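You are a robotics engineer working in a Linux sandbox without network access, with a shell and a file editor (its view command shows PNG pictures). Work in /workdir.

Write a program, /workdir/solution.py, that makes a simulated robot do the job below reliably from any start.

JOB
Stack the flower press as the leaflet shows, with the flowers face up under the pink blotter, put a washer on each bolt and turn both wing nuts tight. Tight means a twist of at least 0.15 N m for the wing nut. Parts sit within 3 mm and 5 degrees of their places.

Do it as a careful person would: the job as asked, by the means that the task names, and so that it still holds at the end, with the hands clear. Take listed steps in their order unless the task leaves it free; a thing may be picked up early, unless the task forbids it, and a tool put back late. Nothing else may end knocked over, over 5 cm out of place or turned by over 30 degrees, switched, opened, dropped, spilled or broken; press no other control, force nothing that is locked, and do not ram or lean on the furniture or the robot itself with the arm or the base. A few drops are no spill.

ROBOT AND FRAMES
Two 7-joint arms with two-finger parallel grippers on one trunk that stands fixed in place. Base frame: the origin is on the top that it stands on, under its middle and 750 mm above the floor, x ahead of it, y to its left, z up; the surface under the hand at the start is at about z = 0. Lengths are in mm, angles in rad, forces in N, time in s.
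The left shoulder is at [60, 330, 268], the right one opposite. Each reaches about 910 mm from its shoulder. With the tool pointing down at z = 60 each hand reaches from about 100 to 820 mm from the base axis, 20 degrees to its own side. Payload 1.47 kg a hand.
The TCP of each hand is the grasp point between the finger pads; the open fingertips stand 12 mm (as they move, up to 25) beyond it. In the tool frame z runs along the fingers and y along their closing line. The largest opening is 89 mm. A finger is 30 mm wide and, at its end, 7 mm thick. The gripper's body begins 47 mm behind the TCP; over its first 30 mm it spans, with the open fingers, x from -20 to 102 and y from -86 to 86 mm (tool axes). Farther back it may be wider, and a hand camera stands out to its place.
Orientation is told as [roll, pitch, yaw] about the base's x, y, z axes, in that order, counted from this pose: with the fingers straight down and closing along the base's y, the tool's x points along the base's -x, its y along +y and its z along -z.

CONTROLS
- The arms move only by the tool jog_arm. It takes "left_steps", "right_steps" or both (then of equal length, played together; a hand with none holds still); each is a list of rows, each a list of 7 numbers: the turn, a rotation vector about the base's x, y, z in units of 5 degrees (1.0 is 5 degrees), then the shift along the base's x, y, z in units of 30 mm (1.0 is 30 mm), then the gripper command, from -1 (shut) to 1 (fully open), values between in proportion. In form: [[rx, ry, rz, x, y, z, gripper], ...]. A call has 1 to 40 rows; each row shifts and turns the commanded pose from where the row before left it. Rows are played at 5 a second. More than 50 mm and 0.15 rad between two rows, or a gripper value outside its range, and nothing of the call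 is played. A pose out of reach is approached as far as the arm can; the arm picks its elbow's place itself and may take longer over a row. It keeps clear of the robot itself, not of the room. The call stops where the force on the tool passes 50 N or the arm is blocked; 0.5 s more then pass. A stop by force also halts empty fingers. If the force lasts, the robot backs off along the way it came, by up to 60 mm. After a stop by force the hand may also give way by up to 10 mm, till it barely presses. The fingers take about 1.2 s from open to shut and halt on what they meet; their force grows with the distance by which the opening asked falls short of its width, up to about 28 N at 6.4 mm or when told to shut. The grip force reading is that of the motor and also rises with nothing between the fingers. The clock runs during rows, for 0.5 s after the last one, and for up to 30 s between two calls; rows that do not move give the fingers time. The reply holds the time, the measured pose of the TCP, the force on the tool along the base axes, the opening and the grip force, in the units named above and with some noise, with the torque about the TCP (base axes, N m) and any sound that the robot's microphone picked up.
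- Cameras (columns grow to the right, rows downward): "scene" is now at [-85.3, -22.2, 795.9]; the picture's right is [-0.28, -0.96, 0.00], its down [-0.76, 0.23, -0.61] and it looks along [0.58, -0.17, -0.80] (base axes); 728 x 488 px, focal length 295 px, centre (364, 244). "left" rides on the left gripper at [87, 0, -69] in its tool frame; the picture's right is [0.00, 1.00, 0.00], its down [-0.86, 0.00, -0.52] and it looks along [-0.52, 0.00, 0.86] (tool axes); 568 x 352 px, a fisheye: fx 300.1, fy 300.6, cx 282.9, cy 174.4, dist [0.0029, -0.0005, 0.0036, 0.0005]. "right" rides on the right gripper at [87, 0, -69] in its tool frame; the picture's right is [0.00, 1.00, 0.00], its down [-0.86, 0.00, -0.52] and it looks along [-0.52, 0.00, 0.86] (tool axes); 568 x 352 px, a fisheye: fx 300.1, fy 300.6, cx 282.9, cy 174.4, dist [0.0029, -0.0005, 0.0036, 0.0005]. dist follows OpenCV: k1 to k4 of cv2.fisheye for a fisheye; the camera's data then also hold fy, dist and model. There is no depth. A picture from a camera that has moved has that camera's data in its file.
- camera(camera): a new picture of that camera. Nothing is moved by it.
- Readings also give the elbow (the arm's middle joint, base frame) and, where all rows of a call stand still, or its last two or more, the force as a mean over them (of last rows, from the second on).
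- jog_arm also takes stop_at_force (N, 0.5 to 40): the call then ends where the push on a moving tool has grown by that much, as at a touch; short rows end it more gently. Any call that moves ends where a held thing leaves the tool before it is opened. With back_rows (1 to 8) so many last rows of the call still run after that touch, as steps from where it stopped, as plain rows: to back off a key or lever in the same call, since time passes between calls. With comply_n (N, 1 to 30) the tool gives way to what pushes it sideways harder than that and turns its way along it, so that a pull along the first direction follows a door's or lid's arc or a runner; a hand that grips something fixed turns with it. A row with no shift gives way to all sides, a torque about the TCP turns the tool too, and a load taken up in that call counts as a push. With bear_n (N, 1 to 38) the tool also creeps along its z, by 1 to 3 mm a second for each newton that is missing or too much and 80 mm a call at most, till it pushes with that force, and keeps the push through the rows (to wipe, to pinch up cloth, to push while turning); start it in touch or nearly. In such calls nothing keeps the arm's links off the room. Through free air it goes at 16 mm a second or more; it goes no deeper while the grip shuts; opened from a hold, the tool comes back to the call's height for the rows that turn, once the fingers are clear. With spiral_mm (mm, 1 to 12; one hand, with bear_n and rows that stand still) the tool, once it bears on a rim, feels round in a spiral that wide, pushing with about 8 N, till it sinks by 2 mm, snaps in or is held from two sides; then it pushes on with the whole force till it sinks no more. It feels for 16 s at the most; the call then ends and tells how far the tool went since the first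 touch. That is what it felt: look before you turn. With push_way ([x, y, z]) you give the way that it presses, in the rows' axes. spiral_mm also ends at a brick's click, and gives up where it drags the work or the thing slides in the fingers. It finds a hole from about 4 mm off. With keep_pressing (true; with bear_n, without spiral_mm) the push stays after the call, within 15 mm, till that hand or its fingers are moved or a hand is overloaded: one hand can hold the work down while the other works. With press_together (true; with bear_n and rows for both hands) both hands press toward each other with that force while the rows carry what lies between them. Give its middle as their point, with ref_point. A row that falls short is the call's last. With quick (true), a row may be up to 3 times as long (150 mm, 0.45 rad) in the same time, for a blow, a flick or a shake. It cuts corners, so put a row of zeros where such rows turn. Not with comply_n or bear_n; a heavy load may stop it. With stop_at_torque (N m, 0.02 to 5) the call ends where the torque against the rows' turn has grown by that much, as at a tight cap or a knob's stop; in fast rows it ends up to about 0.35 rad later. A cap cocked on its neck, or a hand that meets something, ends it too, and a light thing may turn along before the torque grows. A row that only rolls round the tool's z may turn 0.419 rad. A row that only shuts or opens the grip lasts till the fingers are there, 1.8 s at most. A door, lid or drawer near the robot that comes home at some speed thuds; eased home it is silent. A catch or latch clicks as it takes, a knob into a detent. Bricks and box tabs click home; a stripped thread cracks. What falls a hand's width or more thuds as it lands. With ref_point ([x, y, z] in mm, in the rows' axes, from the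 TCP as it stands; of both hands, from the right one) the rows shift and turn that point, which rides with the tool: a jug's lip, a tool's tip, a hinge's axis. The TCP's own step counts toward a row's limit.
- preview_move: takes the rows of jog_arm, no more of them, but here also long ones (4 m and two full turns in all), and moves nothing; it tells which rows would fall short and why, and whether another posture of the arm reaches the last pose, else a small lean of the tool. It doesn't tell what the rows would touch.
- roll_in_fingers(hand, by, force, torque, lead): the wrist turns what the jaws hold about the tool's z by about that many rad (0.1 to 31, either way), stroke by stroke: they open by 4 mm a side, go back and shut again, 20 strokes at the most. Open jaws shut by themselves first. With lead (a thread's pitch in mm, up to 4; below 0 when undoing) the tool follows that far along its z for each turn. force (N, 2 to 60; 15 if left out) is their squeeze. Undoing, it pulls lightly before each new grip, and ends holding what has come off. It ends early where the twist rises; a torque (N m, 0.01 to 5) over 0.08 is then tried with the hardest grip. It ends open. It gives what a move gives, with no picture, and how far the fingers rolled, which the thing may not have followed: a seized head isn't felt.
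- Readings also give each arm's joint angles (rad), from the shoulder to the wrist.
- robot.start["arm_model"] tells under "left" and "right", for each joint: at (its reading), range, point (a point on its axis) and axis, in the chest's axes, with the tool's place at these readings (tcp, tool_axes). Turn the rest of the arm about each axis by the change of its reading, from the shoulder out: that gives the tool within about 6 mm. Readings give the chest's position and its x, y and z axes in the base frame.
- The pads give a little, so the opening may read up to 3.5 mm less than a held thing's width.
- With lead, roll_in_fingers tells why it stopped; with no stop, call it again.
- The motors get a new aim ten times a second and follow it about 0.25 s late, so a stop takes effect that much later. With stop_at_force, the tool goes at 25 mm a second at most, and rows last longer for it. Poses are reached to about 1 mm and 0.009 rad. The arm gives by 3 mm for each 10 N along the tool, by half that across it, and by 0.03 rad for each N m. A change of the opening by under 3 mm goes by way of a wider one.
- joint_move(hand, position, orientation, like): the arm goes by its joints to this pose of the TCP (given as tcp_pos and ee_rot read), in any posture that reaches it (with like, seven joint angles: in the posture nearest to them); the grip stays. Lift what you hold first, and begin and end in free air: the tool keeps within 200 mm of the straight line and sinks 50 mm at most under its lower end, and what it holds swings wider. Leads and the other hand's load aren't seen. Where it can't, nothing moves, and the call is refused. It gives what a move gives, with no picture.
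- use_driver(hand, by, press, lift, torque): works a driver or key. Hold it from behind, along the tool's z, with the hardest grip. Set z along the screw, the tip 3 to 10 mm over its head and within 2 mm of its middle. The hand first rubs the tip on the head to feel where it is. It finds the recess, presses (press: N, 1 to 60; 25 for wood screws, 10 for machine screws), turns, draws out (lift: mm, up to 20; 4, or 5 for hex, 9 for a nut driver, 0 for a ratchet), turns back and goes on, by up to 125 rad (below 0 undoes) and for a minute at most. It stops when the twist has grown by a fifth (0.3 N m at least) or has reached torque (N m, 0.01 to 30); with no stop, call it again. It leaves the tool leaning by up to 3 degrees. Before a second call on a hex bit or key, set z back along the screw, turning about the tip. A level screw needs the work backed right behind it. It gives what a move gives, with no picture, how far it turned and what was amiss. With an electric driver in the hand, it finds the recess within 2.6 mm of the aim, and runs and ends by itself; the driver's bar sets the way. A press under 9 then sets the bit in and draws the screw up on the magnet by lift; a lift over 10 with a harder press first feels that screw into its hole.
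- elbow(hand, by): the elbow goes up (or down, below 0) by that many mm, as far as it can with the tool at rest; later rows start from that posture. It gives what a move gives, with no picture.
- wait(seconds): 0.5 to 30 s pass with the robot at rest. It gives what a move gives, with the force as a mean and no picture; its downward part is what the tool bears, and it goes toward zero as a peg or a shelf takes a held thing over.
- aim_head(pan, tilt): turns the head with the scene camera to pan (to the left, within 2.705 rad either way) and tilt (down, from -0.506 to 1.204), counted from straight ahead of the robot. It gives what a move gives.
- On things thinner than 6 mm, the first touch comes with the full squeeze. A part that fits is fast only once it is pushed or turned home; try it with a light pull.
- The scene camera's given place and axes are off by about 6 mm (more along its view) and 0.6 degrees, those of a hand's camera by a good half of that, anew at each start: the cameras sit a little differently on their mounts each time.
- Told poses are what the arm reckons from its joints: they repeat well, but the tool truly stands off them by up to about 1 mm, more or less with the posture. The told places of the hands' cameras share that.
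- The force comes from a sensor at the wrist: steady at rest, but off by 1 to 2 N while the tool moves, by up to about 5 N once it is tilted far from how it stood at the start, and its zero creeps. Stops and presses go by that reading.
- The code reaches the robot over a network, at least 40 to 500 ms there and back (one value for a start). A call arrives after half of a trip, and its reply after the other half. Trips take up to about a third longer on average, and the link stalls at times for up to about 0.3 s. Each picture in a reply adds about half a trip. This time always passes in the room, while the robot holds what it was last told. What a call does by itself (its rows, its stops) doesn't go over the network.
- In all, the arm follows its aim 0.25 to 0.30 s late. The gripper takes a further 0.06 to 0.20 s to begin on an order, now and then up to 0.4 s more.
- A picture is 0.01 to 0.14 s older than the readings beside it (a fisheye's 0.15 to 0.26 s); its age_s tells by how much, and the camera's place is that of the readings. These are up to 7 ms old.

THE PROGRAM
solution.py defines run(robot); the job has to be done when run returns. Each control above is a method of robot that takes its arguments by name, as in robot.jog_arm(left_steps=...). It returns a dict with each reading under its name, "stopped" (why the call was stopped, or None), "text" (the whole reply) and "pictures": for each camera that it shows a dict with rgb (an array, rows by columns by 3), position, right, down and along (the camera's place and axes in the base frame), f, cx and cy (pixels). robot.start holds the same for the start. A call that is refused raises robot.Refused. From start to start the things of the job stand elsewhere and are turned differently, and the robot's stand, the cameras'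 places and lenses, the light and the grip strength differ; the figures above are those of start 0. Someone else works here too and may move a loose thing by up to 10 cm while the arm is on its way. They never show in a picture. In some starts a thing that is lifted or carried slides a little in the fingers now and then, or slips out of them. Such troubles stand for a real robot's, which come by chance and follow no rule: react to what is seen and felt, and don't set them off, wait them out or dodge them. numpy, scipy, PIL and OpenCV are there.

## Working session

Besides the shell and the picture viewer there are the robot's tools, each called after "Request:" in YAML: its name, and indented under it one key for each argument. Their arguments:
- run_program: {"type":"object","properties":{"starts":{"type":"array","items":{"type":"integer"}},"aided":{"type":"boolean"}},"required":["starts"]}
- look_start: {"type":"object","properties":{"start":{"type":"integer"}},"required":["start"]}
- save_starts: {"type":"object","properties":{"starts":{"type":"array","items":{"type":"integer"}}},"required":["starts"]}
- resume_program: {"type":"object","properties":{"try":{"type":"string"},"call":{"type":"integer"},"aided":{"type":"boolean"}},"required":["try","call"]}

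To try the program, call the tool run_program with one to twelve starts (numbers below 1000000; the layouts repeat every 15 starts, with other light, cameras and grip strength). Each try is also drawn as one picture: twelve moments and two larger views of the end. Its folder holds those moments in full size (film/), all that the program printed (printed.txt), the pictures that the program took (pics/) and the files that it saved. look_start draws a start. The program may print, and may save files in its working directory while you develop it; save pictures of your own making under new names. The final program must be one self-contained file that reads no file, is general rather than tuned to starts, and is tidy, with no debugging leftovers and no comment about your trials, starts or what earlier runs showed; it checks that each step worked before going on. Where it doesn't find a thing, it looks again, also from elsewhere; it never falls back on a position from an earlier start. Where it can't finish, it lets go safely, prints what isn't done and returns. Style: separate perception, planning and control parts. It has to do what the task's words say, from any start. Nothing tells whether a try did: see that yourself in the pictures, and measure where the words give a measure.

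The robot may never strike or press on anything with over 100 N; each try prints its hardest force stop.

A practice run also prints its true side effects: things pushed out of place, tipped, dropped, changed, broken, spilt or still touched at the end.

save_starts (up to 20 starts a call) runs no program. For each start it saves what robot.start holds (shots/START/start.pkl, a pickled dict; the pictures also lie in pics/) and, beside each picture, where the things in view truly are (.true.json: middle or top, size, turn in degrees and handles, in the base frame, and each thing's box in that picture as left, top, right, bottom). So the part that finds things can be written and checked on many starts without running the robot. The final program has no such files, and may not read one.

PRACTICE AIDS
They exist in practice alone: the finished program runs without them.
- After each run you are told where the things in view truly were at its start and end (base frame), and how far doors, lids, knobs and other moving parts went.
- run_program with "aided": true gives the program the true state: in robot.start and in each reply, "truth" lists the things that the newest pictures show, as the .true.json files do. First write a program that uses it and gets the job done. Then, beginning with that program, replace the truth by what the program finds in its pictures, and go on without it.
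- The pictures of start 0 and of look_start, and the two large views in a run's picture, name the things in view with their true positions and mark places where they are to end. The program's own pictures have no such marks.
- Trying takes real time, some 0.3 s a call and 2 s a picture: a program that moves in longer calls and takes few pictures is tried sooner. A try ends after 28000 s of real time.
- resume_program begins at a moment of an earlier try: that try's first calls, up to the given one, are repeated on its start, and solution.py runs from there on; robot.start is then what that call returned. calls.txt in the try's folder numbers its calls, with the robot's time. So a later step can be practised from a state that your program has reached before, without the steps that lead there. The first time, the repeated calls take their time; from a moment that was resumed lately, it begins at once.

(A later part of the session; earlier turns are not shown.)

Request:
run_program:
  starts: [1,3]
  aided: true

```text
start 1: the program ran to its end; ended at 1378 s after 763 calls; force stops 0; side effects: none; picture: runs/015_start1/film.png
truly, at the start (base frame, mm): flower press base middle [384.0, 58.0, 35.0], turned -150.0 degrees; corrugated spacer middle [536.0, -135.0, 18.0], turned 90.0 degrees; flower blotter middle [364.0, 255.0, 18.0], turned 90.0 degrees; plain blotter middle [450.0, 255.0, 18.0], turned 90.0 degrees; corrugated spacer middle [364.0, -135.0, 18.0], turned 90.0 degrees; flower press top middle [450.0, -135.0, 21.0], turned 90.0 degrees; thick washer middle [520.0, 10.0, 17.0], turned 90.0 degrees; thick washer middle [520.0, 110.0, 17.0], turned 90.0 degrees; wing nut middle [610.0, 34.0, 9.0], turned 139.0 degrees; wing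 nut middle [297.0, 242.0, 9.0], turned -71.0 degrees; press leaflet middle [181.0, -7.0, 133.0], turned 93.0 degrees; pressing board middle [450.0, 60.0, 9.0], turned 90.0 degrees
truly, at the end (base frame, mm): flower press base middle [438.0, 60.0, 35.0], turned 89.0 degrees; corrugated spacer middle [437.0, 60.0, 36.0], turned 89.0 degrees; flower blotter middle [438.0, 60.0, 28.0], turned 89.0 degrees; plain blotter middle [437.0, 60.0, 32.0], turned 89.0 degrees; corrugated spacer middle [437.0, 60.0, 24.0], turned 90.0 degrees; flower press top middle [438.0, 61.0, 42.0], turned 89.0 degrees; thick washer middle [436.0, -2.0, 49.0], turned 137.0 degrees; thick washer middle [438.0, 122.0, 49.0], turned 162.0 degrees; wing nut middle [437.0, -2.0, 65.0], turned -77.0 degrees; wing nut middle [438.0, 122.0, 59.0], turned 69.0 degrees; pressing board middle [450.0, 60.0, 9.0], turned 90.0 degrees
Trouble with layer 5, the top: the top slipped out of the fingers.
Trouble with tightening the left nut: the nut is not seen on its bolt.
Trouble with tightening the left nut: the nut is not seen on its bolt.
Trouble with tightening the left nut: the nut is not seen on its bolt.
Trouble with tightening the left nut: the nut is not seen on its bolt.
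Trouble with tightening the left nut: the nut is not seen on its bolt.
Trouble with tightening the left nut: the nut is not seen on its bolt.
Trouble with tightening the left nut: the base has moved.
Not done: tightening the left nut; tightening the right nut; trying the left nut again; the last look.

start 3: the program ran to its end; ended at 1122 s after 664 calls; force stops 0; side effects: none; picture: runs/015_start3/film.png
truly, at the start (base frame, mm): flower press base middle [374.0, -75.0, 35.0], turned -28.0 degrees; corrugated spacer middle [536.0, -235.0, 18.0], turned 90.0 degrees; flower blotter middle [364.0, 155.0, 18.0], turned 90.0 degrees; plain blotter middle [450.0, 155.0, 18.0], turned 90.0 degrees; corrugated spacer middle [364.0, -235.0, 18.0], turned 90.0 degrees; flower press top middle [450.0, -235.0, 21.0], turned 90.0 degrees; thick washer middle [520.0, -90.0, 17.0], turned 90.0 degrees; thick washer middle [520.0, 10.0, 17.0], turned 90.0 degrees; wing nut middle [357.0, 32.0, 17.0], turned -84.0 degrees; wing nut middle [605.0, 15.0, 9.0], turned 111.0 degrees; press leaflet middle [179.0, 41.0, 133.0], turned 90.0 degrees; pressing board middle [450.0, -40.0, 9.0], turned 90.0 degrees
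truly, at the end (base frame, mm): flower press base middle [441.0, -43.0, 35.0], turned 86.0 degrees; corrugated spacer middle [441.0, -42.0, 24.0], turned 85.0 degrees; flower blotter middle [441.0, -42.0, 28.0], turned 85.0 degrees; plain blotter middle [441.0, -42.0, 32.0], turned 86.0 degrees; corrugated spacer middle [442.0, -43.0, 36.0], turned 86.0 degrees; flower press top middle [441.0, -42.0, 42.0], turned 85.0 degrees; thick washer middle [437.0, -104.0, 49.0], turned 119.0 degrees; thick washer middle [446.0, 19.0, 49.0], turned 46.0 degrees; wing nut middle [446.0, 19.0, 65.0], turned 101.0 degrees; wing nut middle [436.0, -104.0, 65.0], turned -85.0 degrees; pressing board middle [450.0, -40.0, 9.0], turned 90.0 degrees; press leaflet middle [179.0, 41.0, 133.0], turned 90.0 degrees
Trouble with calibrating the right camera: the views of the plate do not agree.
Trouble with layer 4, the spacer: the left hand was stopped in row 16 (left hand): the arm was blocked (forearm on something outside); the commanded pose is now the measured one.
Trouble with tightening the left nut: the nut is not seen on its bolt.
Trouble with tightening the left nut: the nut is not seen on its bolt.
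Trouble with tightening the left nut: the nut is not seen on its bolt.
Trouble with tightening the left nut: the nut is not seen on its bolt.
Trouble with tightening the left nut: the nut is not seen on its bolt.
Trouble with tightening the left nut: the nut is not seen on its bolt.
Trouble with tightening the left nut: the nut is not seen on its bolt.
Not done: tightening the left nut; tightening the right nut; trying the left nut again; the last look.
```

```bash
cd /workdir && grep -E '^=====|^real' runs/015_start3/out.txt | cut -c1-80; grep -B12 -A3 '## Trouble with calibrating' runs/015_start3/out.txt | cut -c1-190; grep -B14 -A6 '## Trouble with layer 4' runs/015_start3/out.txt | cut -c1-230
```

```text
===== calibrating the left camera t 0.0 real 0
===== calibrating the right camera t 44.6 real 34
===== placing the base t 136.5 real 100
===== layer 1, the spacer t 187.5 real 140
===== layer 2, the flower blotter t 233.3 real 179
===== layer 3, the pink blotter t 282.2 real 217
===== layer 4, the spacer t 326.8 real 254
===== layer 5, the top t 403.2 real 319
===== the left washer t 445.8 real 354
===== the right washer t 489.4 real 392
===== starting the left nut t 543.2 real 446
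===== starting the right nut t 598.2 real 506
===== tightening the left nut t 647.7 real 562
real 1160
   pic 12 right ['views_from_above', 'calibrate']
   . 59 r n18 (547.4 -235.0 148.9 | 0.1 -0.3 -89.6) w0.0/0.0 F[-0.3, 0.1, 0.1] Tz0.01 J1 25 ['travel', 'calibrate']   ["right joints allow a turn about the tool's z of: [5.061, -1.571]"]
   pic 13 right ['calibrate', 'attempt']
   . 61 r n7 (602.3 -234.4 93.9 | 0.1 -0.3 -89.6) w0.0/0.0 F[0.2, 0.0, -0.2] Tz0.00 J1 25 ['travel', 'calibrate']   ["right joints allow a turn about the tool's z of: [5.061, -1.745]"]
   pic 14 right ['calibrate', 'attempt']
   . 63 r n8 (492.2 -234.4 94.1 | -0.0 -0.3 -89.6) w0.0/0.0 F[0.0, -0.2, -0.1] Tz0.00 J1 29 ['travel', 'calibrate']   ["right joints allow a turn about the tool's z of: [4.538, -1.571]"]
   pic 15 right ['calibrate', 'attempt']
   . 67 r n16 (526.8 -235.5 90.6 | -0.1 -0.3 -179.6) w0.0/0.0 F[0.1, 0.1, -0.3] Tz0.00 J1 36 ['travel', 'calibrate']   ["right joints allow a turn about the tool's z of: [3.491, -3.316]"]
   pic 16 right ['calibrate', 'attempt']
   . 71 r n16 (547.5 -234.5 90.9 | 0.1 -0.3 90.6) w0.0/0.0 F[-0.4, -0.1, 0.4] Tz0.00 J1 47 ['travel', 'calibrate']   ["right joints allow a turn about the tool's z of: [1.92, -4.887]"]
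   pic 17 right ['calibrate', 'attempt']
 > calibrate_mount #2 [(-4.4 -22.3 32.9 | 0.5 2.4 1.8), (546.7 -222.4 16.0 | 0.0 0.0 89.6), 0.66] cpu 0.1
## Trouble with calibrating the right camera: the views of the plate do not agree.
   . 73 r n3 (547.5 -234.9 129.4 | 0.1 -0.3 90.7) w0.0/0.0 F[0.0, -0.3, 0.2] Tz0.00 J1 48 ['lift', 'let_go']   ["right joints allow a turn about the tool's z of: [1.92, -4.712]"]
   . 77 r n16 (401.1 -339.7 299.6 | 0.0 -0.3 -179.6) w0.0/0.0 F[-0.3, 0.0, -0.4] Tz0.00 J1 50 ['travel', 'park']   ["right joints allow a turn about the tool's z of: [3.142, -4.363]"]
   . 81 r n12 (369.1 -124.0 139.9 | -0.2 0.1 180.0) w0.0/0.0 F[-0.2, 0.1, 0.2] Tz0.00 J1 36 ['travel', 'close_views']   ["right joints allow a turn about the tool's z of: [2.443, -4.363]"]
   . 312 l n1 (435.9 -39.0 81.7 | 0.4 -0.4 89.9) w49.9/45.5 F[-0.1, -0.5, -0.1] Tz0.00 J1 65 ['settle', 'thread']   ["left joints allow a turn about the tool's z of: [2.269, -4.538]"]
   pic 66 left ['thread', 'lay_on_stack']
 > fit_held #38 pink blotter (436.0 -39.8 65.1 | -0.0 -0.0 89.7) s0.82 cpu 0.0
   . 315 l n13 (436.0 -39.9 71.4 | 0.4 -0.4 89.9) w49.9/45.5 F[-0.6, -0.2, -0.5] Tz0.00 J1 64 ['advance', 'thread'] {'stop_at_force': 2.5}  ["left joints allow a turn about the tool's z of: [2.269, -4.538]"]
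   . 318 l n8 (435.5 -39.2 53.3 | 0.4 -0.4 89.9) w49.9/45.5 F[0.1, -0.3, 0.4] Tz0.02 J1 63 ['advance', 'lay_on_stack'] {'stop_at_force': 4.0}  ["left joints allow a turn about the tool's z of: [2.967, -4.538]"]
   . 319 l n2 (435.4 -39.4 53.3 | 0.4 -0.4 89.9) w61.9/61.9 F[-0.1, -0.4, 0.0] Tz0.01 J1 63 ['set_opening', 'release']   ["left joints allow a turn about the tool's z of: [2.967, -4.538]"]
   . 320 l n3 (436.0 -39.1 93.3 | 0.4 -0.4 89.9) w61.9/61.9 F[-0.3, 0.0, 0.1] Tz0.00 J1 64 ['lift', 'lay_on_stack']   ["left joints allow a turn about the tool's z of: [2.269, -4.538]"]
   . 325 l n16 (427.5 9.8 139.3 | 0.1 -0.2 180.0) w0.0/0.0 F[-0.1, -0.4, -0.3] Tz0.00 J1 77 ['travel', 'close_views']   ["left joints allow a turn about the tool's z of: [3.665, -2.967]"]
   pic 67 left ['close_views', 'see_press']
   . 327 l n7 (427.0 -90.2 138.9 | 0.1 -0.3 180.0) w0.0/0.0 F[-0.3, -0.4, 0.1] Tz0.01 J1 78 ['travel', 'close_views']   ["left joints allow a turn about the tool's z of: [4.014, -2.793]"]
   pic 68 left ['close_views', 'see_press']
 > read_press #39 PRESS (435.2 -40.3 8.0 | 1.1 -0.2 90.0) L3 w[] n[] s0.86 cpu 0.1
===== layer 4, the spacer t 326.8 real 254
   . 331 l n18 (400.4 314.1 289.0 | 0.2 -0.2 180.0) w0.0/0.0 F[-0.2, -0.4, -0.3] Tz0.00 J1 60 ['travel', 'park']  stopped in row 16 (left hand): the arm was blocked (forearm on something outside); the com ["left joints allow a tur
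## Trouble with layer 4, the spacer: the left hand was stopped in row 16 (left hand): the arm was blocked (forearm on something outside); the commanded pose is now the measured one.
   . 336 r n13 (426.8 -90.3 139.8 | 0.0 0.1 -179.9) w0.0/0.0 F[0.2, 0.0, -0.3] Tz0.00 J1 35 ['travel', 'close_views']   ["right joints allow a turn about the tool's z of: [2.443, -3.491]", 'stops so far: 1']
   pic 69 right ['close_views', 'see_press']
   . 338 r n7 (426.9 9.5 140.2 | 0.0 0.1 -179.9) w0.0/0.0 F[0.4, 0.2, -0.4] Tz0.00 J1 40 ['travel', 'close_views']   ["right joints allow a turn about the tool's z of: [2.269, -3.84]", 'stops so far: 1']
   pic 70 right ['close_views', 'see_press']
 > read_press #40 PRESS (435.9 -40.3 8.3 | 0.7 -0.2 89.8) L3 w[] n[] s0.74 cpu 0.1
   . 342 r n16 (399.1 -339.9 299.5 | 0.1 0.1 180.0) w0.0/0.0 F[-0.2, 0.0, -0.6] Tz0.00 J1 23 ['travel', 'park']   ["right joints allow a turn about the tool's z of: [3.142, -4.363]", 'stops so far: 1']
```

```bash
cd /workdir && awk '/===== starting the left nut/,/===== starting the right/' runs/015_start3/out.txt | cut -c1-170;  awk '/===== tightening the left nut/,/## Trouble/' runs/015_start3/out.txt | cut -c1-170; grep 'fit_seated_nut' runs/015_start1/out.txt
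```

```text
===== starting the left nut t 543.2 real 446
   . 547 r n16 (400.0 -340.1 299.5 | -0.2 0.0 -179.9) w0.0/0.0 F[0.0, -0.1, 0.0] Tz0.01 J1 25 ['travel', 'park']   ["right joints allow a turn about the tool's z of: [3.1
   . 552 l n14 (337.6 72.0 111.4 | -0.1 -0.1 179.9) w0.0/0.0 F[-0.2, -0.1, -0.4] Tz0.02 J1 40 ['travel', 'close_views']   ["left joints allow a turn about the tool's z of
   pic 114 left ['close_views', 'pick_up']
   . 554 l n7 (336.8 -8.6 111.4 | -0.1 -0.1 179.9) w0.0/0.0 F[0.0, -0.2, -0.4] Tz0.02 J1 44 ['travel', 'close_views']   ["left joints allow a turn about the tool's z of: 
   pic 115 left ['close_views', 'pick_up']
 > fit_part #82 nut (357.5 31.5 9.1 | -0.0 -0.0 -83.9) s0.92 cpu 1.0
 > plan_grasps #83 [[0.40, grasp (-0.0 -0.0 27.7 | 0.0 0.0 -90.0) w32 o45 g0 sq1], [2.40, grasp (-0.0 -0.0 27.7 | 0.0 0.0 -90.0) w32 o41 g0 sq1], [2.53, grasp (-0.0 -0.0 
 > plan_grasps #84 [[0.30, grasp (-0.0 -0.0 27.7 | 0.0 0.0 -90.0) w32 o45 g0 sq1], [2.30, grasp (-0.0 -0.0 27.7 | 0.0 0.0 -90.0) w32 o41 g0 sq1], [2.80, grasp (-0.0 5.0 2
   . 558 l n6 (356.3 31.7 60.6 | -0.2 -0.1 -173.9) w44.7/45.0 F[0.1, -0.1, -0.3] Tz0.02 J1 41 ['pick_up', 'fetch']   ["left joints allow a turn about the tool's z of: [4.
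   pic 116 left ['close_on', 'pick_up']
   . 558 l n1 (358.2 30.8 60.7 | -0.2 -0.1 -173.9) w44.7/45.0 F[0.0, -0.3, -0.1] Tz0.01 J1 41 ['settle', 'close_on']   ["left joints allow a turn about the tool's z of: [
   . 559 l n1 (358.1 30.7 60.7 | -0.2 -0.1 -173.9) w44.7/45.0 F[0.0, -0.1, -0.2] Tz0.01 J1 41 ['settle', 'close_on']   ["left joints allow a turn about the tool's z of: [
   . 560 l n1 (357.4 31.8 60.6 | -0.1 -0.1 -173.3) w44.7/45.0 F[-0.4, 0.2, -0.3] Tz0.02 J1 41 ['settle', 'close_on']   ["left joints allow a turn about the tool's z of: [
   . 562 l n8 (357.8 31.4 37.0 | -0.2 -0.1 -173.4) w44.7/45.0 F[0.1, 0.0, -0.1] Tz0.01 J1 41 ['advance', 'close_on'] {'stop_at_force': 4.0}  ["left joints allow a turn ab
   . 564 l n2 (357.9 31.4 37.1 | -0.2 -0.1 -173.4) w32.0/26.0 F[-0.1, -0.1, -0.2] Tz0.01 J1 41 ['set_opening', 'close_on']   ["left joints allow a turn about the tool's z
   . 566 l n4 (357.5 31.6 47.0 | -0.2 -0.1 -173.4) w32.0/26.0 F[-0.5, 0.3, -0.5] Tz0.01 J1 41 ['lift', 'close_on']   ["left joints allow a turn about the tool's z of: [4.
   . 567 l n2 (357.5 31.6 72.1 | -0.1 -0.1 -173.4) w32.0/26.0 F[0.0, 0.4, -0.5] Tz0.01 J1 40 ['lift', 'fetch']   ["left joints allow a turn about the tool's z of: [4.014,
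   pic 117 left ['fetch', 'start_nut']
 > fit_held #85 nut (357.4 30.7 43.8 | 0.0 0.0 -86.1) s0.94 cpu 0.1
   . 571 l n14 (457.7 -30.4 103.7 | 0.0 0.1 -94.5) w32.0/26.0 F[-0.4, 0.0, -0.3] Tz0.02 J1 48 ['travel', 'sight_bolts']   ["left joints allow a turn about the tool's z of
   pic 118 left ['sight_bolts', 'thread']
 > fit_held #86 nut (458.6 -31.4 75.4 | 0.0 -0.0 -7.4) s0.94 cpu 0.1
   . 573 l n6 (407.5 -26.6 104.1 | 0.0 0.1 -94.5) w32.0/26.0 F[0.1, 0.3, -0.4] Tz0.02 J1 51 ['travel', 'sight_bolts']   ["left joints allow a turn about the tool's z of: 
   pic 119 left ['sight_bolts', 'thread']
 > fit_held #87 nut (408.2 -27.6 75.3 | 0.0 -0.0 -7.3) s0.96 cpu 0.1
 > fit_bolts #88 (436.1 -40.6 8.0 | 0.0 0.0 89.8) cpu 0.0
   . 575 l n6 (434.6 22.5 93.0 | 0.0 0.2 -94.5) w32.0/26.0 F[0.1, 0.0, -0.2] Tz0.02 J1 47 ['thread', 'start_nut']   ["left joints allow a turn about the tool's z of: [5.4
   . 576 l n1 (435.9 22.4 94.2 | 0.0 0.1 -94.5) w32.0/26.0 F[-0.2, 0.1, -0.3] Tz0.01 J1 47 ['settle', 'thread']   ["left joints allow a turn about the tool's z of: [5.411
   pic 120 left ['thread', 'start_nut']
 > fit_held #89 nut (436.8 21.4 65.6 | 0.0 0.0 -7.2) s0.92 cpu 0.1
   . 579 l n13 (436.0 22.6 86.1 | 0.0 0.1 -94.5) w32.0/26.0 F[0.7, 0.1, -0.7] Tz0.03 J1 47 ['advance', 'thread'] {'stop_at_force': 2.0} stopped in row 13 (left hand): the
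   . 587 l n37 (436.3 20.5 84.5 | 0.0 0.1 15.7) w32.0/26.0 F[1.8, 0.9, 2.2] Tz0.02 J1 12 ['turn_about', 'start_nut'] {'bear_n': 3}  ["left joints allow a turn about the t
   . 589 l n2 (436.4 20.5 84.4 | 0.0 0.0 15.7) w43.9/44.0 F[-0.2, -0.1, -0.5] Tz0.00 J1 12 ['set_opening', 'release']   ["left joints allow a turn about the tool's z of: 
   . 590 l n2 (435.4 19.9 113.4 | 0.0 0.0 15.7) w43.9/44.0 F[0.1, 0.3, -0.1] Tz0.02 J1 11 ['lift', 'start_nut']   ["left joints allow a turn about the tool's z of: [1.047
   . 596 l n25 (427.3 9.8 138.4 | 0.1 0.1 -179.8) w0.0/0.0 F[-0.3, 0.2, -0.3] Tz0.01 J1 28 ['travel', 'close_views']   ["left joints allow a turn about the tool's z of: [
   pic 121 left ['close_views', 'see_press']
   . 598 l n7 (427.2 -90.6 138.2 | 0.1 0.1 -179.9) w0.0/0.0 F[-0.1, 0.2, -0.4] Tz0.02 J1 35 ['travel', 'close_views']   ["left joints allow a turn about the tool's z of: 
   pic 122 left ['close_views', 'see_press']
 > read_press #90 PRESS (437.0 -42.0 8.4 | -0.1 0.1 89.2) L5 w[-1, 1] n[1] s0.74 cpu 0.1
===== starting the right nut t 598.2 real 506
===== tightening the left nut t 647.7 real 562
   . 652 l n15 (401.6 340.7 298.8 | -0.1 -0.2 179.8) w0.0/0.0 F[-0.2, 0.4, -0.6] Tz0.02 J1 9 ['travel', 'park']   ["left joints allow a turn about the tool's z of: [4.363
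   . 656 r n13 (433.2 -93.4 140.1 | -0.2 0.0 -179.9) w0.0/0.0 F[0.2, 0.1, -0.2] Tz0.01 J1 36 ['travel', 'close_views']   ["right joints allow a turn about the tool's z of
   pic 132 right ['close_views', 'see_press']
   . 658 r n7 (433.1 6.5 140.0 | 0.2 0.0 180.0) w0.0/0.0 F[0.1, 0.1, -0.2] Tz0.01 J1 41 ['travel', 'close_views']   ["right joints allow a turn about the tool's z of: [2.
   pic 133 right ['close_views', 'see_press']
 > read_press #100 PRESS (441.2 -43.9 8.5 | -0.2 0.4 86.0) L5 w[-1, 1] n[-1, 1] s0.61 cpu 0.1
   . 663 r n15 (436.0 -115.5 159.9 | 0.1 0.0 -93.6) w69.7/70.0 F[0.1, 0.3, -0.2] Tz0.00 J1 30 ['travel', 'hold_press']   ["right joints allow a turn about the tool's z of
   . 666 r n13 (436.2 -115.7 66.8 | 0.8 59.5 -93.3) w69.7/70.0 F[0.4, 0.2, 1.1] Tz0.07 J1 29 ['hold_press', 'tighten']   ["right joints allow a turn about the tool's z of
   . 668 r n8 (436.6 -115.6 36.8 | 0.8 59.5 -93.3) w69.7/70.0 F[1.1, 0.5, 1.0] Tz0.15 J1 28 ['advance', 'hold_press'] {'stop_at_force': 6.0}  ["right joints allow a turn 
   . 670 r n2 (436.4 -115.6 36.4 | 0.7 59.5 -93.4) w52.0/49.0 F[0.9, 0.7, 1.3] Tz0.10 J1 28 ['set_opening', 'hold_press']   ["right joints allow a turn about the tool's z
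   . 674 l n14 (424.7 59.2 111.5 | 0.0 0.0 -179.9) w0.0/0.0 F[-0.4, 0.1, -1.0] Tz0.00 J1 38 ['travel', 'close_views']   ["left joints allow a turn about the tool's z of: 
   pic 134 left ['close_views', 'see_nut']
   . 676 l n7 (424.7 -20.8 111.4 | 0.0 0.0 180.0) w0.0/0.0 F[-0.1, 0.2, -0.4] Tz0.01 J1 42 ['travel', 'close_views']   ["left joints allow a turn about the tool's z of: [
   pic 135 left ['close_views', 'see_nut']
 > fit_seated_nut #101 None cpu 0.0
## Trouble with tightening the left nut: the nut is not seen on its bolt.
 > fit_seated_nut #105 (433.9 120.8 52.6 | -0.0 0.0 117.6) cpu 0.1
 > fit_seated_nut #106 None cpu 0.2
 > fit_seated_nut #110 None cpu 0.2
 > fit_seated_nut #114 None cpu 0.2
 > fit_seated_nut #118 None cpu 0.2
 > fit_seated_nut #122 None cpu 0.1
 > fit_seated_nut #126 None cpu 0.2
```

```bash
cd /workdir && for r in 011_start18 012_start18 012_start22 013_start15 013_start18; do echo == $r; cat runs/$r/out.txt 2>/dev/null | grep -v '^   pic' | cut -c1-150 | head -24; done; cat dev/e8.py; grep -oE ' [lr] n[0-9]+ \([^|]*\|[^)]*\).*J1 -?[0-9]+' runs/015_start3/out.txt | awk '$1=="l"{printf "%s ", $NF}' | cut -c1-900
```

```text
== 011_start18
== 012_start18
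== 012_start22
== 013_start15
== 013_start18
Hand._play=_play
def eye_at(x,y,z,pitch,yaw):
    return frame(x,y,z,pitch=np.radians(pitch),yaw=yaw)@frame(87,0,-69)
def run(robot):
    left,right=Hand(robot,'left'),Hand(robot,'right')
    out=open('j.txt','w')
    def J(h,tag):
        print(tag,np.round(np.degrees(h._reading('joint angles'))).astype(int).tolist(),np.round(h._reading('elbow')).astype(int).tolist(),np.round(h._measured()[:3]).astype(int).tolist(),round(np.degrees(h._measured()[5])),(h.reply['stopped'] or '')[:150],file=out,flush=True)
    h=left
    J(h,'start')
    q=h._reading('joint angles')
    if q[0]<.6 or q[1]>-.15:
        h.reply=robot.joint_move(hand=h.name,position=[480,200,280],orientation=[0,0,0],like=np.radians([70,-25,-40,120,-15,75,-150]).tolist()); h._take_measured_aim(); J(h,'jm')
    right.move(frame(500,-380,240,yaw=-np.pi)); J(right,'r')
    s=1; R=np.radians
    for i,p in enumerate((frame(520,330,240,yaw=R(180)),eye_at(500,290*s,320,25,np.pi),frame(364,300,100,yaw=R(270)),frame(364,300,100,yaw=R(180)),frame(364,300,100,yaw=R(90)),frame(270,345,100,yaw=R(90)),frame(270,345,100,yaw=R(180)),frame(270,345,100,yaw=R(270)),frame(430,160,100,yaw=R(90)),frame(430,160,70,pitch=R(60),yaw=R(90)),frame(520,330,240,yaw=R(180)))):
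        h.move(p,rest=2); J(h,i)
23 28 23 29 36 37 36 43 43 47 23 29 23 29 31 37 41 41 41 41 41 41 41 41 55 41 49 49 51 52 51 51 51 51 66 63 57 49 56 56 56 56 54 54 55 56 70 56 65 65 64 65 64 63 63 64 77 78 60 23 29 37 44 40 40 40 40 40 40 41 37 38 38 38 38 38 38 38 38 42 50 27 40 44 41 41 41 41 41 41 41 40 48 51 47 47 47 12 12 11 28 35 26 19 26 26 26 26 26 26 52 55 50 50 50 50 50 13 13 12 35 27 9 38 42 42 26 24 30 38 42 42 25 23 28 38 43 42 25 23 29 38 42 42 26 24 30 38 42 42 26 24 30 38 42 42 25 23 29 38 42 42 25 
```

```bash
cd /workdir; wc -l src/*.py dev/*.py; cat src/00_head.py src/10_camera.py
```

```text
   177 src/00_head.py
   309 src/10_camera.py
   445 src/20_find.py
   266 src/30_plan.py
   146 src/40_hand.py
   454 src/50_job.py
    29 dev/arm.py
    21 dev/arm2.py
    10 dev/arm3.py
    32 dev/ba1.py
    32 dev/ba1b.py
    20 dev/ba2.py
    30 dev/carve.py
    15 dev/data.py
    71 dev/devlib.py
    22 dev/e3.py
    78 dev/e4.py
    53 dev/e5.py
    31 dev/e6.py
    23 dev/e7.py
    17 dev/e8.py
    29 dev/explore1.py
    44 dev/explore2.py
    48 dev/geo.py
     8 dev/mont.py
    43 dev/off.py
    21 dev/t1.py
    24 dev/t2.py
    11 dev/t3.py
    15 dev/t4.py
    22 dev/t5.py
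    17 dev/t6.py
     8 dev/t7.py
    11 dev/t8.py
    17 dev/t9.py
    29 dev/xlib.py
  2628 total
"""Assemble the flower press and tighten its wing nuts.

Lengths are in mm and angles in rad. The world frame is the robot's base frame with the table at z = 0.
A part's frame has its origin in the middle of its underside, x along its length and z up.
The hand frame has its origin in the TCP, x away from the camera, y along the closing line and z up the fingers.
"""
from dataclasses import dataclass, replace
from functools import partial
from itertools import product

import cv2
import numpy as np
from scipy.optimize import least_squares
from scipy.spatial.transform import Rotation

# ======================================================================================================================
# The kit
# ======================================================================================================================

SIZES = {
    "base": (150.0, 52.0, 14.0),
    "spacer": (148.0, 50.0, 4.0),
    "flower blotter": (148.0, 50.0, 4.0),
    "pink blotter": (148.0, 50.0, 4.0),
    "top": (150.0, 52.0, 9.0),
    "washer": (18.0, 18.0, 4.0),
    "nut": (32.0, 12.4, 17.0),
}
LEAFLET_ORDER = ("spacer", "flower blotter", "pink blotter", "spacer", "top")
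PLATES = frozenset(LEAFLET_ORDER)
ENDS = (1, -1)

BOLT_X, BOLT_RADIUS, BOLT_TIP_RADIUS, BOLT_TOP = 62.0, 3.0, 2.1, 54.0
PLATE_HOLE, WASHER_HOLE, NUT_HOLE = 3.5, 3.3, 3.2
HUB_RADIUS, HUB_HEIGHT, WING_THICKNESS = 6.1, 8.0, 3.1
WING_OUTLINE = ((5.3, 2.0), (9.0, 3.0), (13.0, 6.5), (15.7, 10.5), (16.0, 13.5), (15.0, 16.0), (13.0, 17.0),
                (11.0, 16.8), (9.5, 15.0), (5.3, 8.0))

BASE_FACE = 13.2
LEAFLET_WIDTH, LEAFLET_LENGTH, LEAFLET_LEAN = 420.0, 297.0, np.radians(27)

MAT_SIZE = (250.0, 570.0, 8.0)
MAT_TOP = MAT_SIZE[2]
PLATE_REST = 16.0
PLATE_SEATS = ((-86.0, -195.0), (0.0, -195.0), (86.0, -195.0), (-86.0, 195.0), (0.0, 195.0))
MAT_FIXTURES = (
    [((x - 20, y + dy - 4, MAT_TOP), (x + 20, y + dy + 4, PLATE_REST)) for x, y in PLATE_SEATS for dy in (-40, 40)]
    + [((82, y - 3, MAT_TOP), (88, y + 3, 16)) for y in (160, 230)]
    + [((64.5, y - 5.5, MAT_TOP), (75.5, y + 5.5, 15)) for y in (-50, 50)]
    + [((68, y - 2, 15), (72, y + 2, 21)) for y in (-50, 50)]
)

UP = np.array([0.0, 0.0, 1.0])


class Trouble(Exception):
    """A step did not work; the caller may try it again."""


# ======================================================================================================================
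# Geometry
# ======================================================================================================================

def frame(x=0.0, y=0.0, z=0.0, roll=0.0, pitch=0.0, yaw=0.0):
    pose = np.eye(4)
    pose[:3, :3] = Rotation.from_euler("xyz", [roll, pitch, yaw]).as_matrix()
    pose[:3, 3] = x, y, z
    return pose


LEFTWARD = frame(yaw=np.pi / 2)


def nudge(six):
    """The pose that a shift and a rotation vector give."""
    pose = np.eye(4)
    pose[:3, :3] = cv2.Rodrigues(np.asarray(six[3:6], float))[0]
    pose[:3, 3] = six[:3]
    return pose


def shifted(pose, dx=0.0, dy=0.0, dz=0.0):
    """The pose moved along the world's axes."""
    return frame(dx, dy, dz) @ pose


def turned(pose, pivot, rotation_vector):
    """The pose turned about a point, with the rotation given along the world's axes."""
    return frame(*pivot) @ nudge(np.concatenate([np.zeros(3), rotation_vector])) @ frame(*-np.asarray(pivot)) @ pose


def inverse(pose):
    return np.linalg.inv(pose)


def carry(pose, points):
    return np.asarray(points, float) @ pose[:3, :3].T + pose[:3, 3]


def unit(vectors):
    return vectors / (np.linalg.norm(vectors, axis=-1, keepdims=True) + 1e-12)


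def yaw_of(pose):
    return float(np.arctan2(pose[1, 0], pose[0, 0]))


def tilt_of(pose):
    return float(np.arccos(np.clip(pose[2, 2], -1, 1)))


def levelled(pose, z=None):
    return frame(pose[0, 3], pose[1, 3], pose[2, 3] if z is None else z, yaw=yaw_of(pose))


def at_height(pose, z):
    return shifted(pose, dz=z - pose[2, 3])


def facing_as(pose, other):
    """Of the two equal poses of a part that looks the same after half a turn, the one nearer to `other`."""
    return pose if pose[:3, 0] @ other[:3, 0] >= 0 else pose @ frame(yaw=np.pi)


def apart(a, b):
    """The horizontal distance between two poses."""
    return float(np.hypot(*(a[:2, 3] - b[:2, 3])))


def wrap(angle, period=2 * np.pi):
    return (angle + period / 2) % period - period / 2


def ring(count, start=0.0, end=2 * np.pi):
    """Level unit vectors spread evenly over an arc."""
    angles = start + (np.arange(count) + 0.5) * (end - start) / count
    return np.stack([np.cos(angles), np.sin(angles), np.zeros(count)], 1)


def box_corners(low, high):
    return np.array([[x, y, z] for x in (low[0], high[0]) for y in (low[1], high[1]) for z in (low[2], high[2])], float)


def box_points(low, high, spacing=3.5):
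    """Points spread over the surface of a box."""
    ticks = [np.linspace(a, b, int((b - a) / spacing) + 2) for a, b in zip(low, high)]
    points = np.stack(np.meshgrid(*ticks), -1).reshape(-1, 3)
    return points[np.any((points == low) | (points == high), 1)]


def box_of(kind):
    length, width, height = SIZES[kind]
    return (-length / 2, -width / 2, 0.0), (length / 2, width / 2, height)


def finger_length(opening):
    """How far the fingertips stand beyond the TCP."""
    return float(np.interp(opening, [0, 18, 30, 40, 50, 60, 75, 89], [24.7, 25.1, 24.9, 24.1, 22.9, 21.1, 17.3, 12.2]))


def finger_boxes(opening):
    """Boxes (low, high) in the hand frame that enclose the fingers and their linkages."""
    half, tip = opening / 2, -finger_length(opening)
    sections = ((15, half, half + 7, tip, tip + 18), (15, half, half + 15, tip + 18, tip + 42),
                (18, half + 3, half + 24, tip + 36, tip + 52), (20, half + 3, max(half + 42, 60), tip + 48, 77))
    boxes = []
    for depth, inner, outer, bottom, top in sections:
        boxes.append(((-depth, inner, bottom), (depth, outer, top)))
        boxes.append(((-depth, -outer, bottom), (depth, -inner, top)))
    return boxes


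def gripper_boxes(opening):
    """The fingers, the camera with its bracket, the gripper's body and the wrist."""
    return finger_boxes(opening) + [((-104, -25, 47), (0, 25, 110)), ((-40, -55, 47), (40, 55, 160)),
                                    ((-60, -60, 160), (60, 60, 300))]


# ======================================================================================================================
# Perception: cameras and edge fitting
# ======================================================================================================================

USUAL_MAT_TONE = np.array([-0.28, 0.14], np.float32)


def tones_of(colours):
    """Colours as the logarithms of red over green and of green over blue, which do not change with the light."""
    return -np.diff(np.log(np.maximum(colours, 0) + 4), axis=-1)


class View:
    """A picture with its camera model. `mount` corrects the told pose of the camera.

    `tones` are counted from the tone of the green mat, which takes out the camera's colour cast.
    """

    def __init__(self, picture, mount):
        self.image = cv2.GaussianBlur(np.asarray(picture["rgb"], np.float32), (0, 0), 0.7)
        self.image *= 150 / max(np.percentile(self.image[::4, ::4], 80), 20)
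        self.tones = tones_of(self.image)
        green = (self.tones[..., 0] < -0.15) & (self.tones[..., 1] > 0) & (self.image[..., 1] > 40)
        self.tones -= np.median(self.tones[green], 0) if green.mean() > 0.02 else USUAL_MAT_TONE
        self.focal = np.array([picture["f"], picture.get("fy", picture["f"])], float)
        self.centre = np.array([picture["cx"], picture["cy"]], float)
        self.fisheye = np.asarray(picture["dist"], float)
        u, _, vt = np.linalg.svd(np.stack([picture["right"], picture["down"], picture["along"]], 1))
        self.told = np.eye(4)
        self.told[:3, :3], self.told[:3, 3] = u @ vt, picture["position"]
        self.pose = self.told @ mount
        self.clear = np.zeros(self.image.shape[:2], np.uint8)
        self.clear[3:-3, 3:-3] = 1

    @property
    def eye(self):
        return self.pose[:3, 3]

    def _stretch(self, angle):
        return 1 + np.polyval(np.append(self.fisheye[::-1], 0), angle ** 2)

    def project(self, points, pose=None):
        pose = self.pose if pose is None else pose
        local = (points - pose[:3, 3]) @ pose[:3, :3]
        radius = np.hypot(local[..., 0], local[..., 1]) + 1e-9
        angle = np.arctan2(radius, local[..., 2])
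        return local[..., :2] * (angle * self._stretch(angle) / radius)[..., None] * self.focal + self.centre

    def rays(self, pixels):
        flat = (np.asarray(pixels, float) - self.centre) / self.focal
        radius = np.linalg.norm(flat, axis=-1, keepdims=True) + 1e-12
        angle = radius
        for _ in range(6):
            angle = radius / self._stretch(angle)
        return np.concatenate([flat * np.sin(angle) / radius, np.cos(angle)], -1) @ self.pose[:3, :3].T

    def on_level(self, pixels, z):
        """Where the pixels' rays meet the level z."""
        rays = self.rays(pixels)
        return self.eye + rays * (z - self.eye[2]) / np.minimum(rays[..., 2:], -1e-3)

    def sample(self, pixels, image=None, how=cv2.INTER_LINEAR):
        image = self.image if image is None else image
        grid = np.asarray(pixels, np.float32)
        flat = grid if grid.ndim == 3 else grid.reshape(1, -1, 2)
        values = cv2.remap(image, flat, None, how, borderMode=cv2.BORDER_REPLICATE)
        return values.reshape(grid.shape[:-1] + image.shape[2:])

    def shows(self, pixels):
        return self.sample(pixels, self.clear, cv2.INTER_NEAREST) > 0

    def hide(self, pose, boxes, margin=2):
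        """Mark the pixels that these boxes cover."""
        share = np.linspace(0, 1, 5)[:, None, None, None]
        for low, high in boxes:
            corners = carry(pose, box_corners(low, high))
            points = (corners[:, None] * share + corners[None] * (1 - share)).reshape(-1, 3)
            hull = cv2.convexHull(np.round(self.project(points)).astype(np.int32))
            cv2.fillConvexPoly(self.clear, hull, 0)
            cv2.polylines(self.clear, [hull], True, 0, 2 * margin + 1)


@dataclass
class Outline:
    """Sample points on a part's edges, in the part's frame.

    `plain` points to the side on which the picture is of one colour; the edge is the first step met from there.
    """
    points: np.ndarray
    tangents: np.ndarray
    plain: np.ndarray
    weights: np.ndarray

    @staticmethod
    def of(points, tangents, plain, weights=1.0):
        points = np.asarray(points, float)
        return Outline(points, np.broadcast_to(tangents, points.shape), np.broadcast_to(plain, points.shape),
                       np.broadcast_to(weights, len(points)))

    def __add__(self, other):
        return Outline(*(np.concatenate([a, b]) for a, b in zip(vars(self).values(), vars(other).values())))

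    def only(self, chosen):
        return Outline(*(values[chosen] for values in vars(self).values()))


NO_OUTLINE = Outline.of(np.zeros((0, 3)), UP, UP)


def face_edges(points, outward, eye):
    """Edges of a level top face. Those above a wall that the camera sees are less sharp and count less."""
    wall_seen = np.sum(unit(eye - points) * outward, 1) > 0.03
    return Outline.of(points, np.cross(UP, outward), -outward, np.where(wall_seen, 0.4, 1.0))


def rectangle_outline(size, eye):
    length, width, height = size
    along, across = np.linspace(-0.47, 0.47, 22) * length, np.linspace(-0.42, 0.42, 10) * width
    points = [(x, side * width / 2, height) for side in (-1, 1) for x in along]
    points += [(side * length / 2, y, height) for side in (-1, 1) for y in across]
    outward = [(0, side, 0) for side in (-1, 1) for _ in along] + [(side, 0, 0) for side in (-1, 1) for _ in across]
    return face_edges(np.array(points), np.array(outward, float), eye)


def hole_outline(centre, radius, eye):
    return face_edges(centre + ring(16) * radius, -ring(16), eye)


def plate_outline(kind, eye):
    size = SIZES[kind]
    outline = rectangle_outline(size, eye)
    for side in (-1, 1):
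        outline += hole_outline(np.array([side * BOLT_X, 0, size[2]]), PLATE_HOLE, eye)
    return outline


def washer_outline(eye):
    top = SIZES["washer"][2] * UP
    return face_edges(top + ring(36) * SIZES["washer"][0] / 2, ring(36), eye) + hole_outline(top, WASHER_HOLE, eye)


def bolt_outline(x, foot, eye):
    """The silhouette of a bolt that stands free from the height `foot` up."""
    axis = np.array([x, 0.0, 0.0])
    away = (axis - eye) * [1, 1, 0]
    distance = np.linalg.norm(away)
    heading = np.arctan2(away[1], away[0])
    arc = ring(9, heading - np.pi / 2, heading + np.pi / 2)
    shoulder, tip = (axis + arc * radius + z * UP for radius, z in
                     ((BOLT_RADIUS, BOLT_TOP - BOLT_RADIUS + BOLT_TIP_RADIUS), (BOLT_TIP_RADIUS, BOLT_TOP)))
    sight = unit(tip - eye)
    tip_stands_out = np.sum(sight * arc, 1) > -sight[:, 2]
    outline = Outline.of(np.where(tip_stands_out[:, None], tip, shoulder), np.cross(UP, arc), arc + UP)
    if distance > 4 * BOLT_RADIUS:
        heights = np.arange(BOLT_TOP - 2, foot + 1, -2.0)[:, None] * UP
        for side in (-1, 1):
            angle = heading + side * (np.pi / 2 + np.arcsin(BOLT_RADIUS / distance))
            outward = np.array([np.cos(angle), np.sin(angle), 0])
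            outline += Outline.of(axis + outward * BOLT_RADIUS + heights, UP, outward)
    return outline


def nut_pieces():
    """The corners of the three convex pieces of a wing nut: its hub and its wings."""
    hub = np.concatenate([ring(24) * HUB_RADIUS + z * UP for z in (0, HUB_HEIGHT)])
    wing = np.array([(x, y, z) for x, z in WING_OUTLINE for y in (-WING_THICKNESS / 2, WING_THICKNESS / 2)])
    return hub, wing, wing * [-1, 1, 1]


NUT_PIECES = nut_pieces()


def nut_outline(eye):
    """The silhouette of a wing nut and the rim of its hole."""
    sight = unit(HUB_HEIGHT * UP - eye)
    right = unit(np.cross(sight, np.eye(3)[np.argmin(np.abs(sight))]))
    axes = np.stack([right, np.cross(sight, right)], 1)

    def flat(points):
        return ((points - eye) @ axes * np.linalg.norm(eye) / ((points - eye) @ sight)[:, None]).astype(np.float32)

    loops = [piece[cv2.convexHull(flat(piece), returnPoints=False)[:, 0]] for piece in NUT_PIECES]

    def uncovered(outline, covers):
        depths = [[cv2.pointPolygonTest(flat(loop), point.tolist(), True) for point in flat(outline.points)]
                  for loop in covers]
        return outline.only(np.max(depths, 0) < -0.5)

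    pieces = []
    for index, loop in enumerate(loops):
        closed = np.concatenate([loop, loop[:1]])
        marks = np.concatenate([[0], np.cumsum(np.linalg.norm(np.diff(flat(closed), axis=0), axis=1))])
        stops = np.arange(0.5, marks[-1], 1.0)
        points = np.stack([np.interp(stops, marks, closed[:, axis]) for axis in range(3)], 1)
        tangents = unit(np.diff(closed, axis=0))[np.searchsorted(marks, stops) - 1]
        outward = unit(np.cross(tangents, sight))
        outward *= np.sign(np.sum(outward * (points - loop.mean(0)), 1, keepdims=True))
        pieces.append(uncovered(Outline.of(points, tangents, outward), loops[:index] + loops[index + 1:]))
    outline = pieces[0] + pieces[1] + pieces[2]
    if abs(sight[2]) > 0.35:
        rim = ring(20) * NUT_HOLE + (HUB_HEIGHT if sight[2] < 0 else 0) * UP
        hole = Outline.of(rim, np.cross(UP, ring(20)), ring(20), 1.5)
        outline += uncovered(hole, loops[1:]) if sight[2] < 0 else hole
    return outline


EDGE_CHANNELS = np.array([[0.2, 0.2, 0.2], [0.9, -0.9, 0.0], [0.5, 0.5, -1.0]], np.float32)


@dataclass
class Matches:
    """Model points with the places in one view where their edges were found."""
    view: View
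    points: np.ndarray
    pixels: np.ndarray
    normals: np.ndarray
    weights: np.ndarray
    visible: float

    def errors(self, pose, camera=None):
        return np.sum((self.view.project(carry(pose, self.points), camera) - self.pixels) * self.normals, 1)


def match_edges(view, outline, pose, reach):
    """Search for each edge across its predicted place, up to `reach` pixels to either side."""
    pixels = view.project(carry(pose, outline.points))
    along = unit(view.project(carry(pose, outline.points + 0.1 * outline.tangents)) - pixels)
    normals = along[:, ::-1] * [-1, 1]
    plain = view.project(carry(pose, outline.points + 0.1 * outline.plain)) - pixels
    normals *= -np.sign(np.sum(normals * plain, 1, keepdims=True))
    steps = np.arange(-reach - 1, reach + 1.01, 0.25)
    lines = pixels[:, None] + normals[:, None] * steps[None, :, None]
    profile = sum(view.sample(lines + along[:, None] * side, how=cv2.INTER_CUBIC) for side in (-0.8, 0, 0.8)) / 3
    slope = np.linalg.norm((profile[:, 4:] - profile[:, :-4]) @ EDGE_CHANNELS.T, axis=2)
    before, here, after = slope[:, :-4], slope[:, 2:-2], slope[:, 4:]
    peaks = (here >= slope[:, 1:-3]) & (here > slope[:, 3:-1]) & (here > 3.5) & view.shows(lines[:, 4:-4])
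    strength = np.where(peaks, here, 0)
    if reach > 3:
        best = np.argmax(strength * np.exp(-0.5 * (steps[4:-4] / reach) ** 2), 1)
    else:
        best = np.argmax(strength >= 0.45 * strength.max(1, keepdims=True), 1)
    at = np.arange(len(best)), best
    bend = np.minimum(before[at] - 2 * here[at] + after[at], -1e-6)
    offsets = steps[4:-4][best] + np.clip(0.25 * (before[at] - after[at]) / bend, -0.25, 0.25)
    visible = view.shows(pixels)
    found = visible & peaks[at]
    return Matches(view, outline.points[found], (pixels + normals * offsets[:, None])[found], normals[found],
                   outline.weights[found], float(outline.weights[visible].sum()))


@dataclass
class Fit:
    """A fitted pose; `support` is the share of the visible outline that was found, `seen` how much was visible."""
    pose: np.ndarray
    support: float
    seen: float
    matches: list


def softened(errors, scale):
    """Residuals whose squares give the Cauchy loss."""
    return np.sign(errors) * np.sqrt(np.log1p((errors / scale) ** 2))


def level_slack(shift, turn):
    """The slack of a pose that is known to be level and whose height is known."""
    return shift, shift, 1e-3, 1e-5, 1e-5, turn


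def fit_outline(views, outline_of, guess, slack, reaches=(10, 6, 3, 2.5, 2)):
    """Fit a pose to the edges in the views. `slack` holds the expected errors of the guess along and about its axes."""
    slack = np.asarray(slack, float)
    pose, change, matches = guess, np.zeros(6), []
    for reach in reaches:
        matches = [match_edges(view, outline_of(carry(inverse(pose), view.eye)), pose, reach) for view in views]
        scale = max(0.4, reach / 5)

        def residuals(trial):
            moved = guess @ nudge(trial * slack)
            return np.concatenate([softened(m.errors(moved), scale) * np.sqrt(m.weights) for m in matches] + [trial])

        change = least_squares(residuals, change, method="lm", max_nfev=200).x
        pose = guess @ nudge(change * slack)
    seen = sum(m.visible for m in matches)
    found = sum(m.weights[np.abs(m.errors(pose)) < 0.9].sum() for m in matches)
    return Fit(pose, found / max(seen, 1.0), seen, matches)


def calibrate_mount(fits, rest):
    """The correction of a hand camera's told pose that makes several views of one level part agree.

    The part's underside lies at the height `rest`, which fixes the camera's height on the hand.
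    """
    middle = np.mean([fit.pose[:2, 3] for fit in fits], 0)
    scale = np.array([10, 10, 10, 0.02, 0.02, 0.02])

    def residuals(trial, softness):
        mount, pose = nudge(trial[:6] * scale), frame(trial[6], trial[7], rest, yaw=trial[8])
        rows = [softened(m.errors(pose, m.view.told @ mount), softness) * np.sqrt(m.weights)
                for fit in fits for m in fit.matches]
        return np.concatenate(rows + [trial[:6]])

    solution = np.concatenate([np.zeros(6), middle, [yaw_of(fits[0].pose)]])
    for softness in (20.0, 3.0, 0.8):
        solution = least_squares(residuals, solution, args=(softness,), method="lm").x
    miss = np.median(np.abs(residuals(solution, 100.0)[:-6])) * 100.0
    return nudge(solution[:6] * scale), frame(solution[6], solution[7], rest, yaw=solution[8]), miss
```

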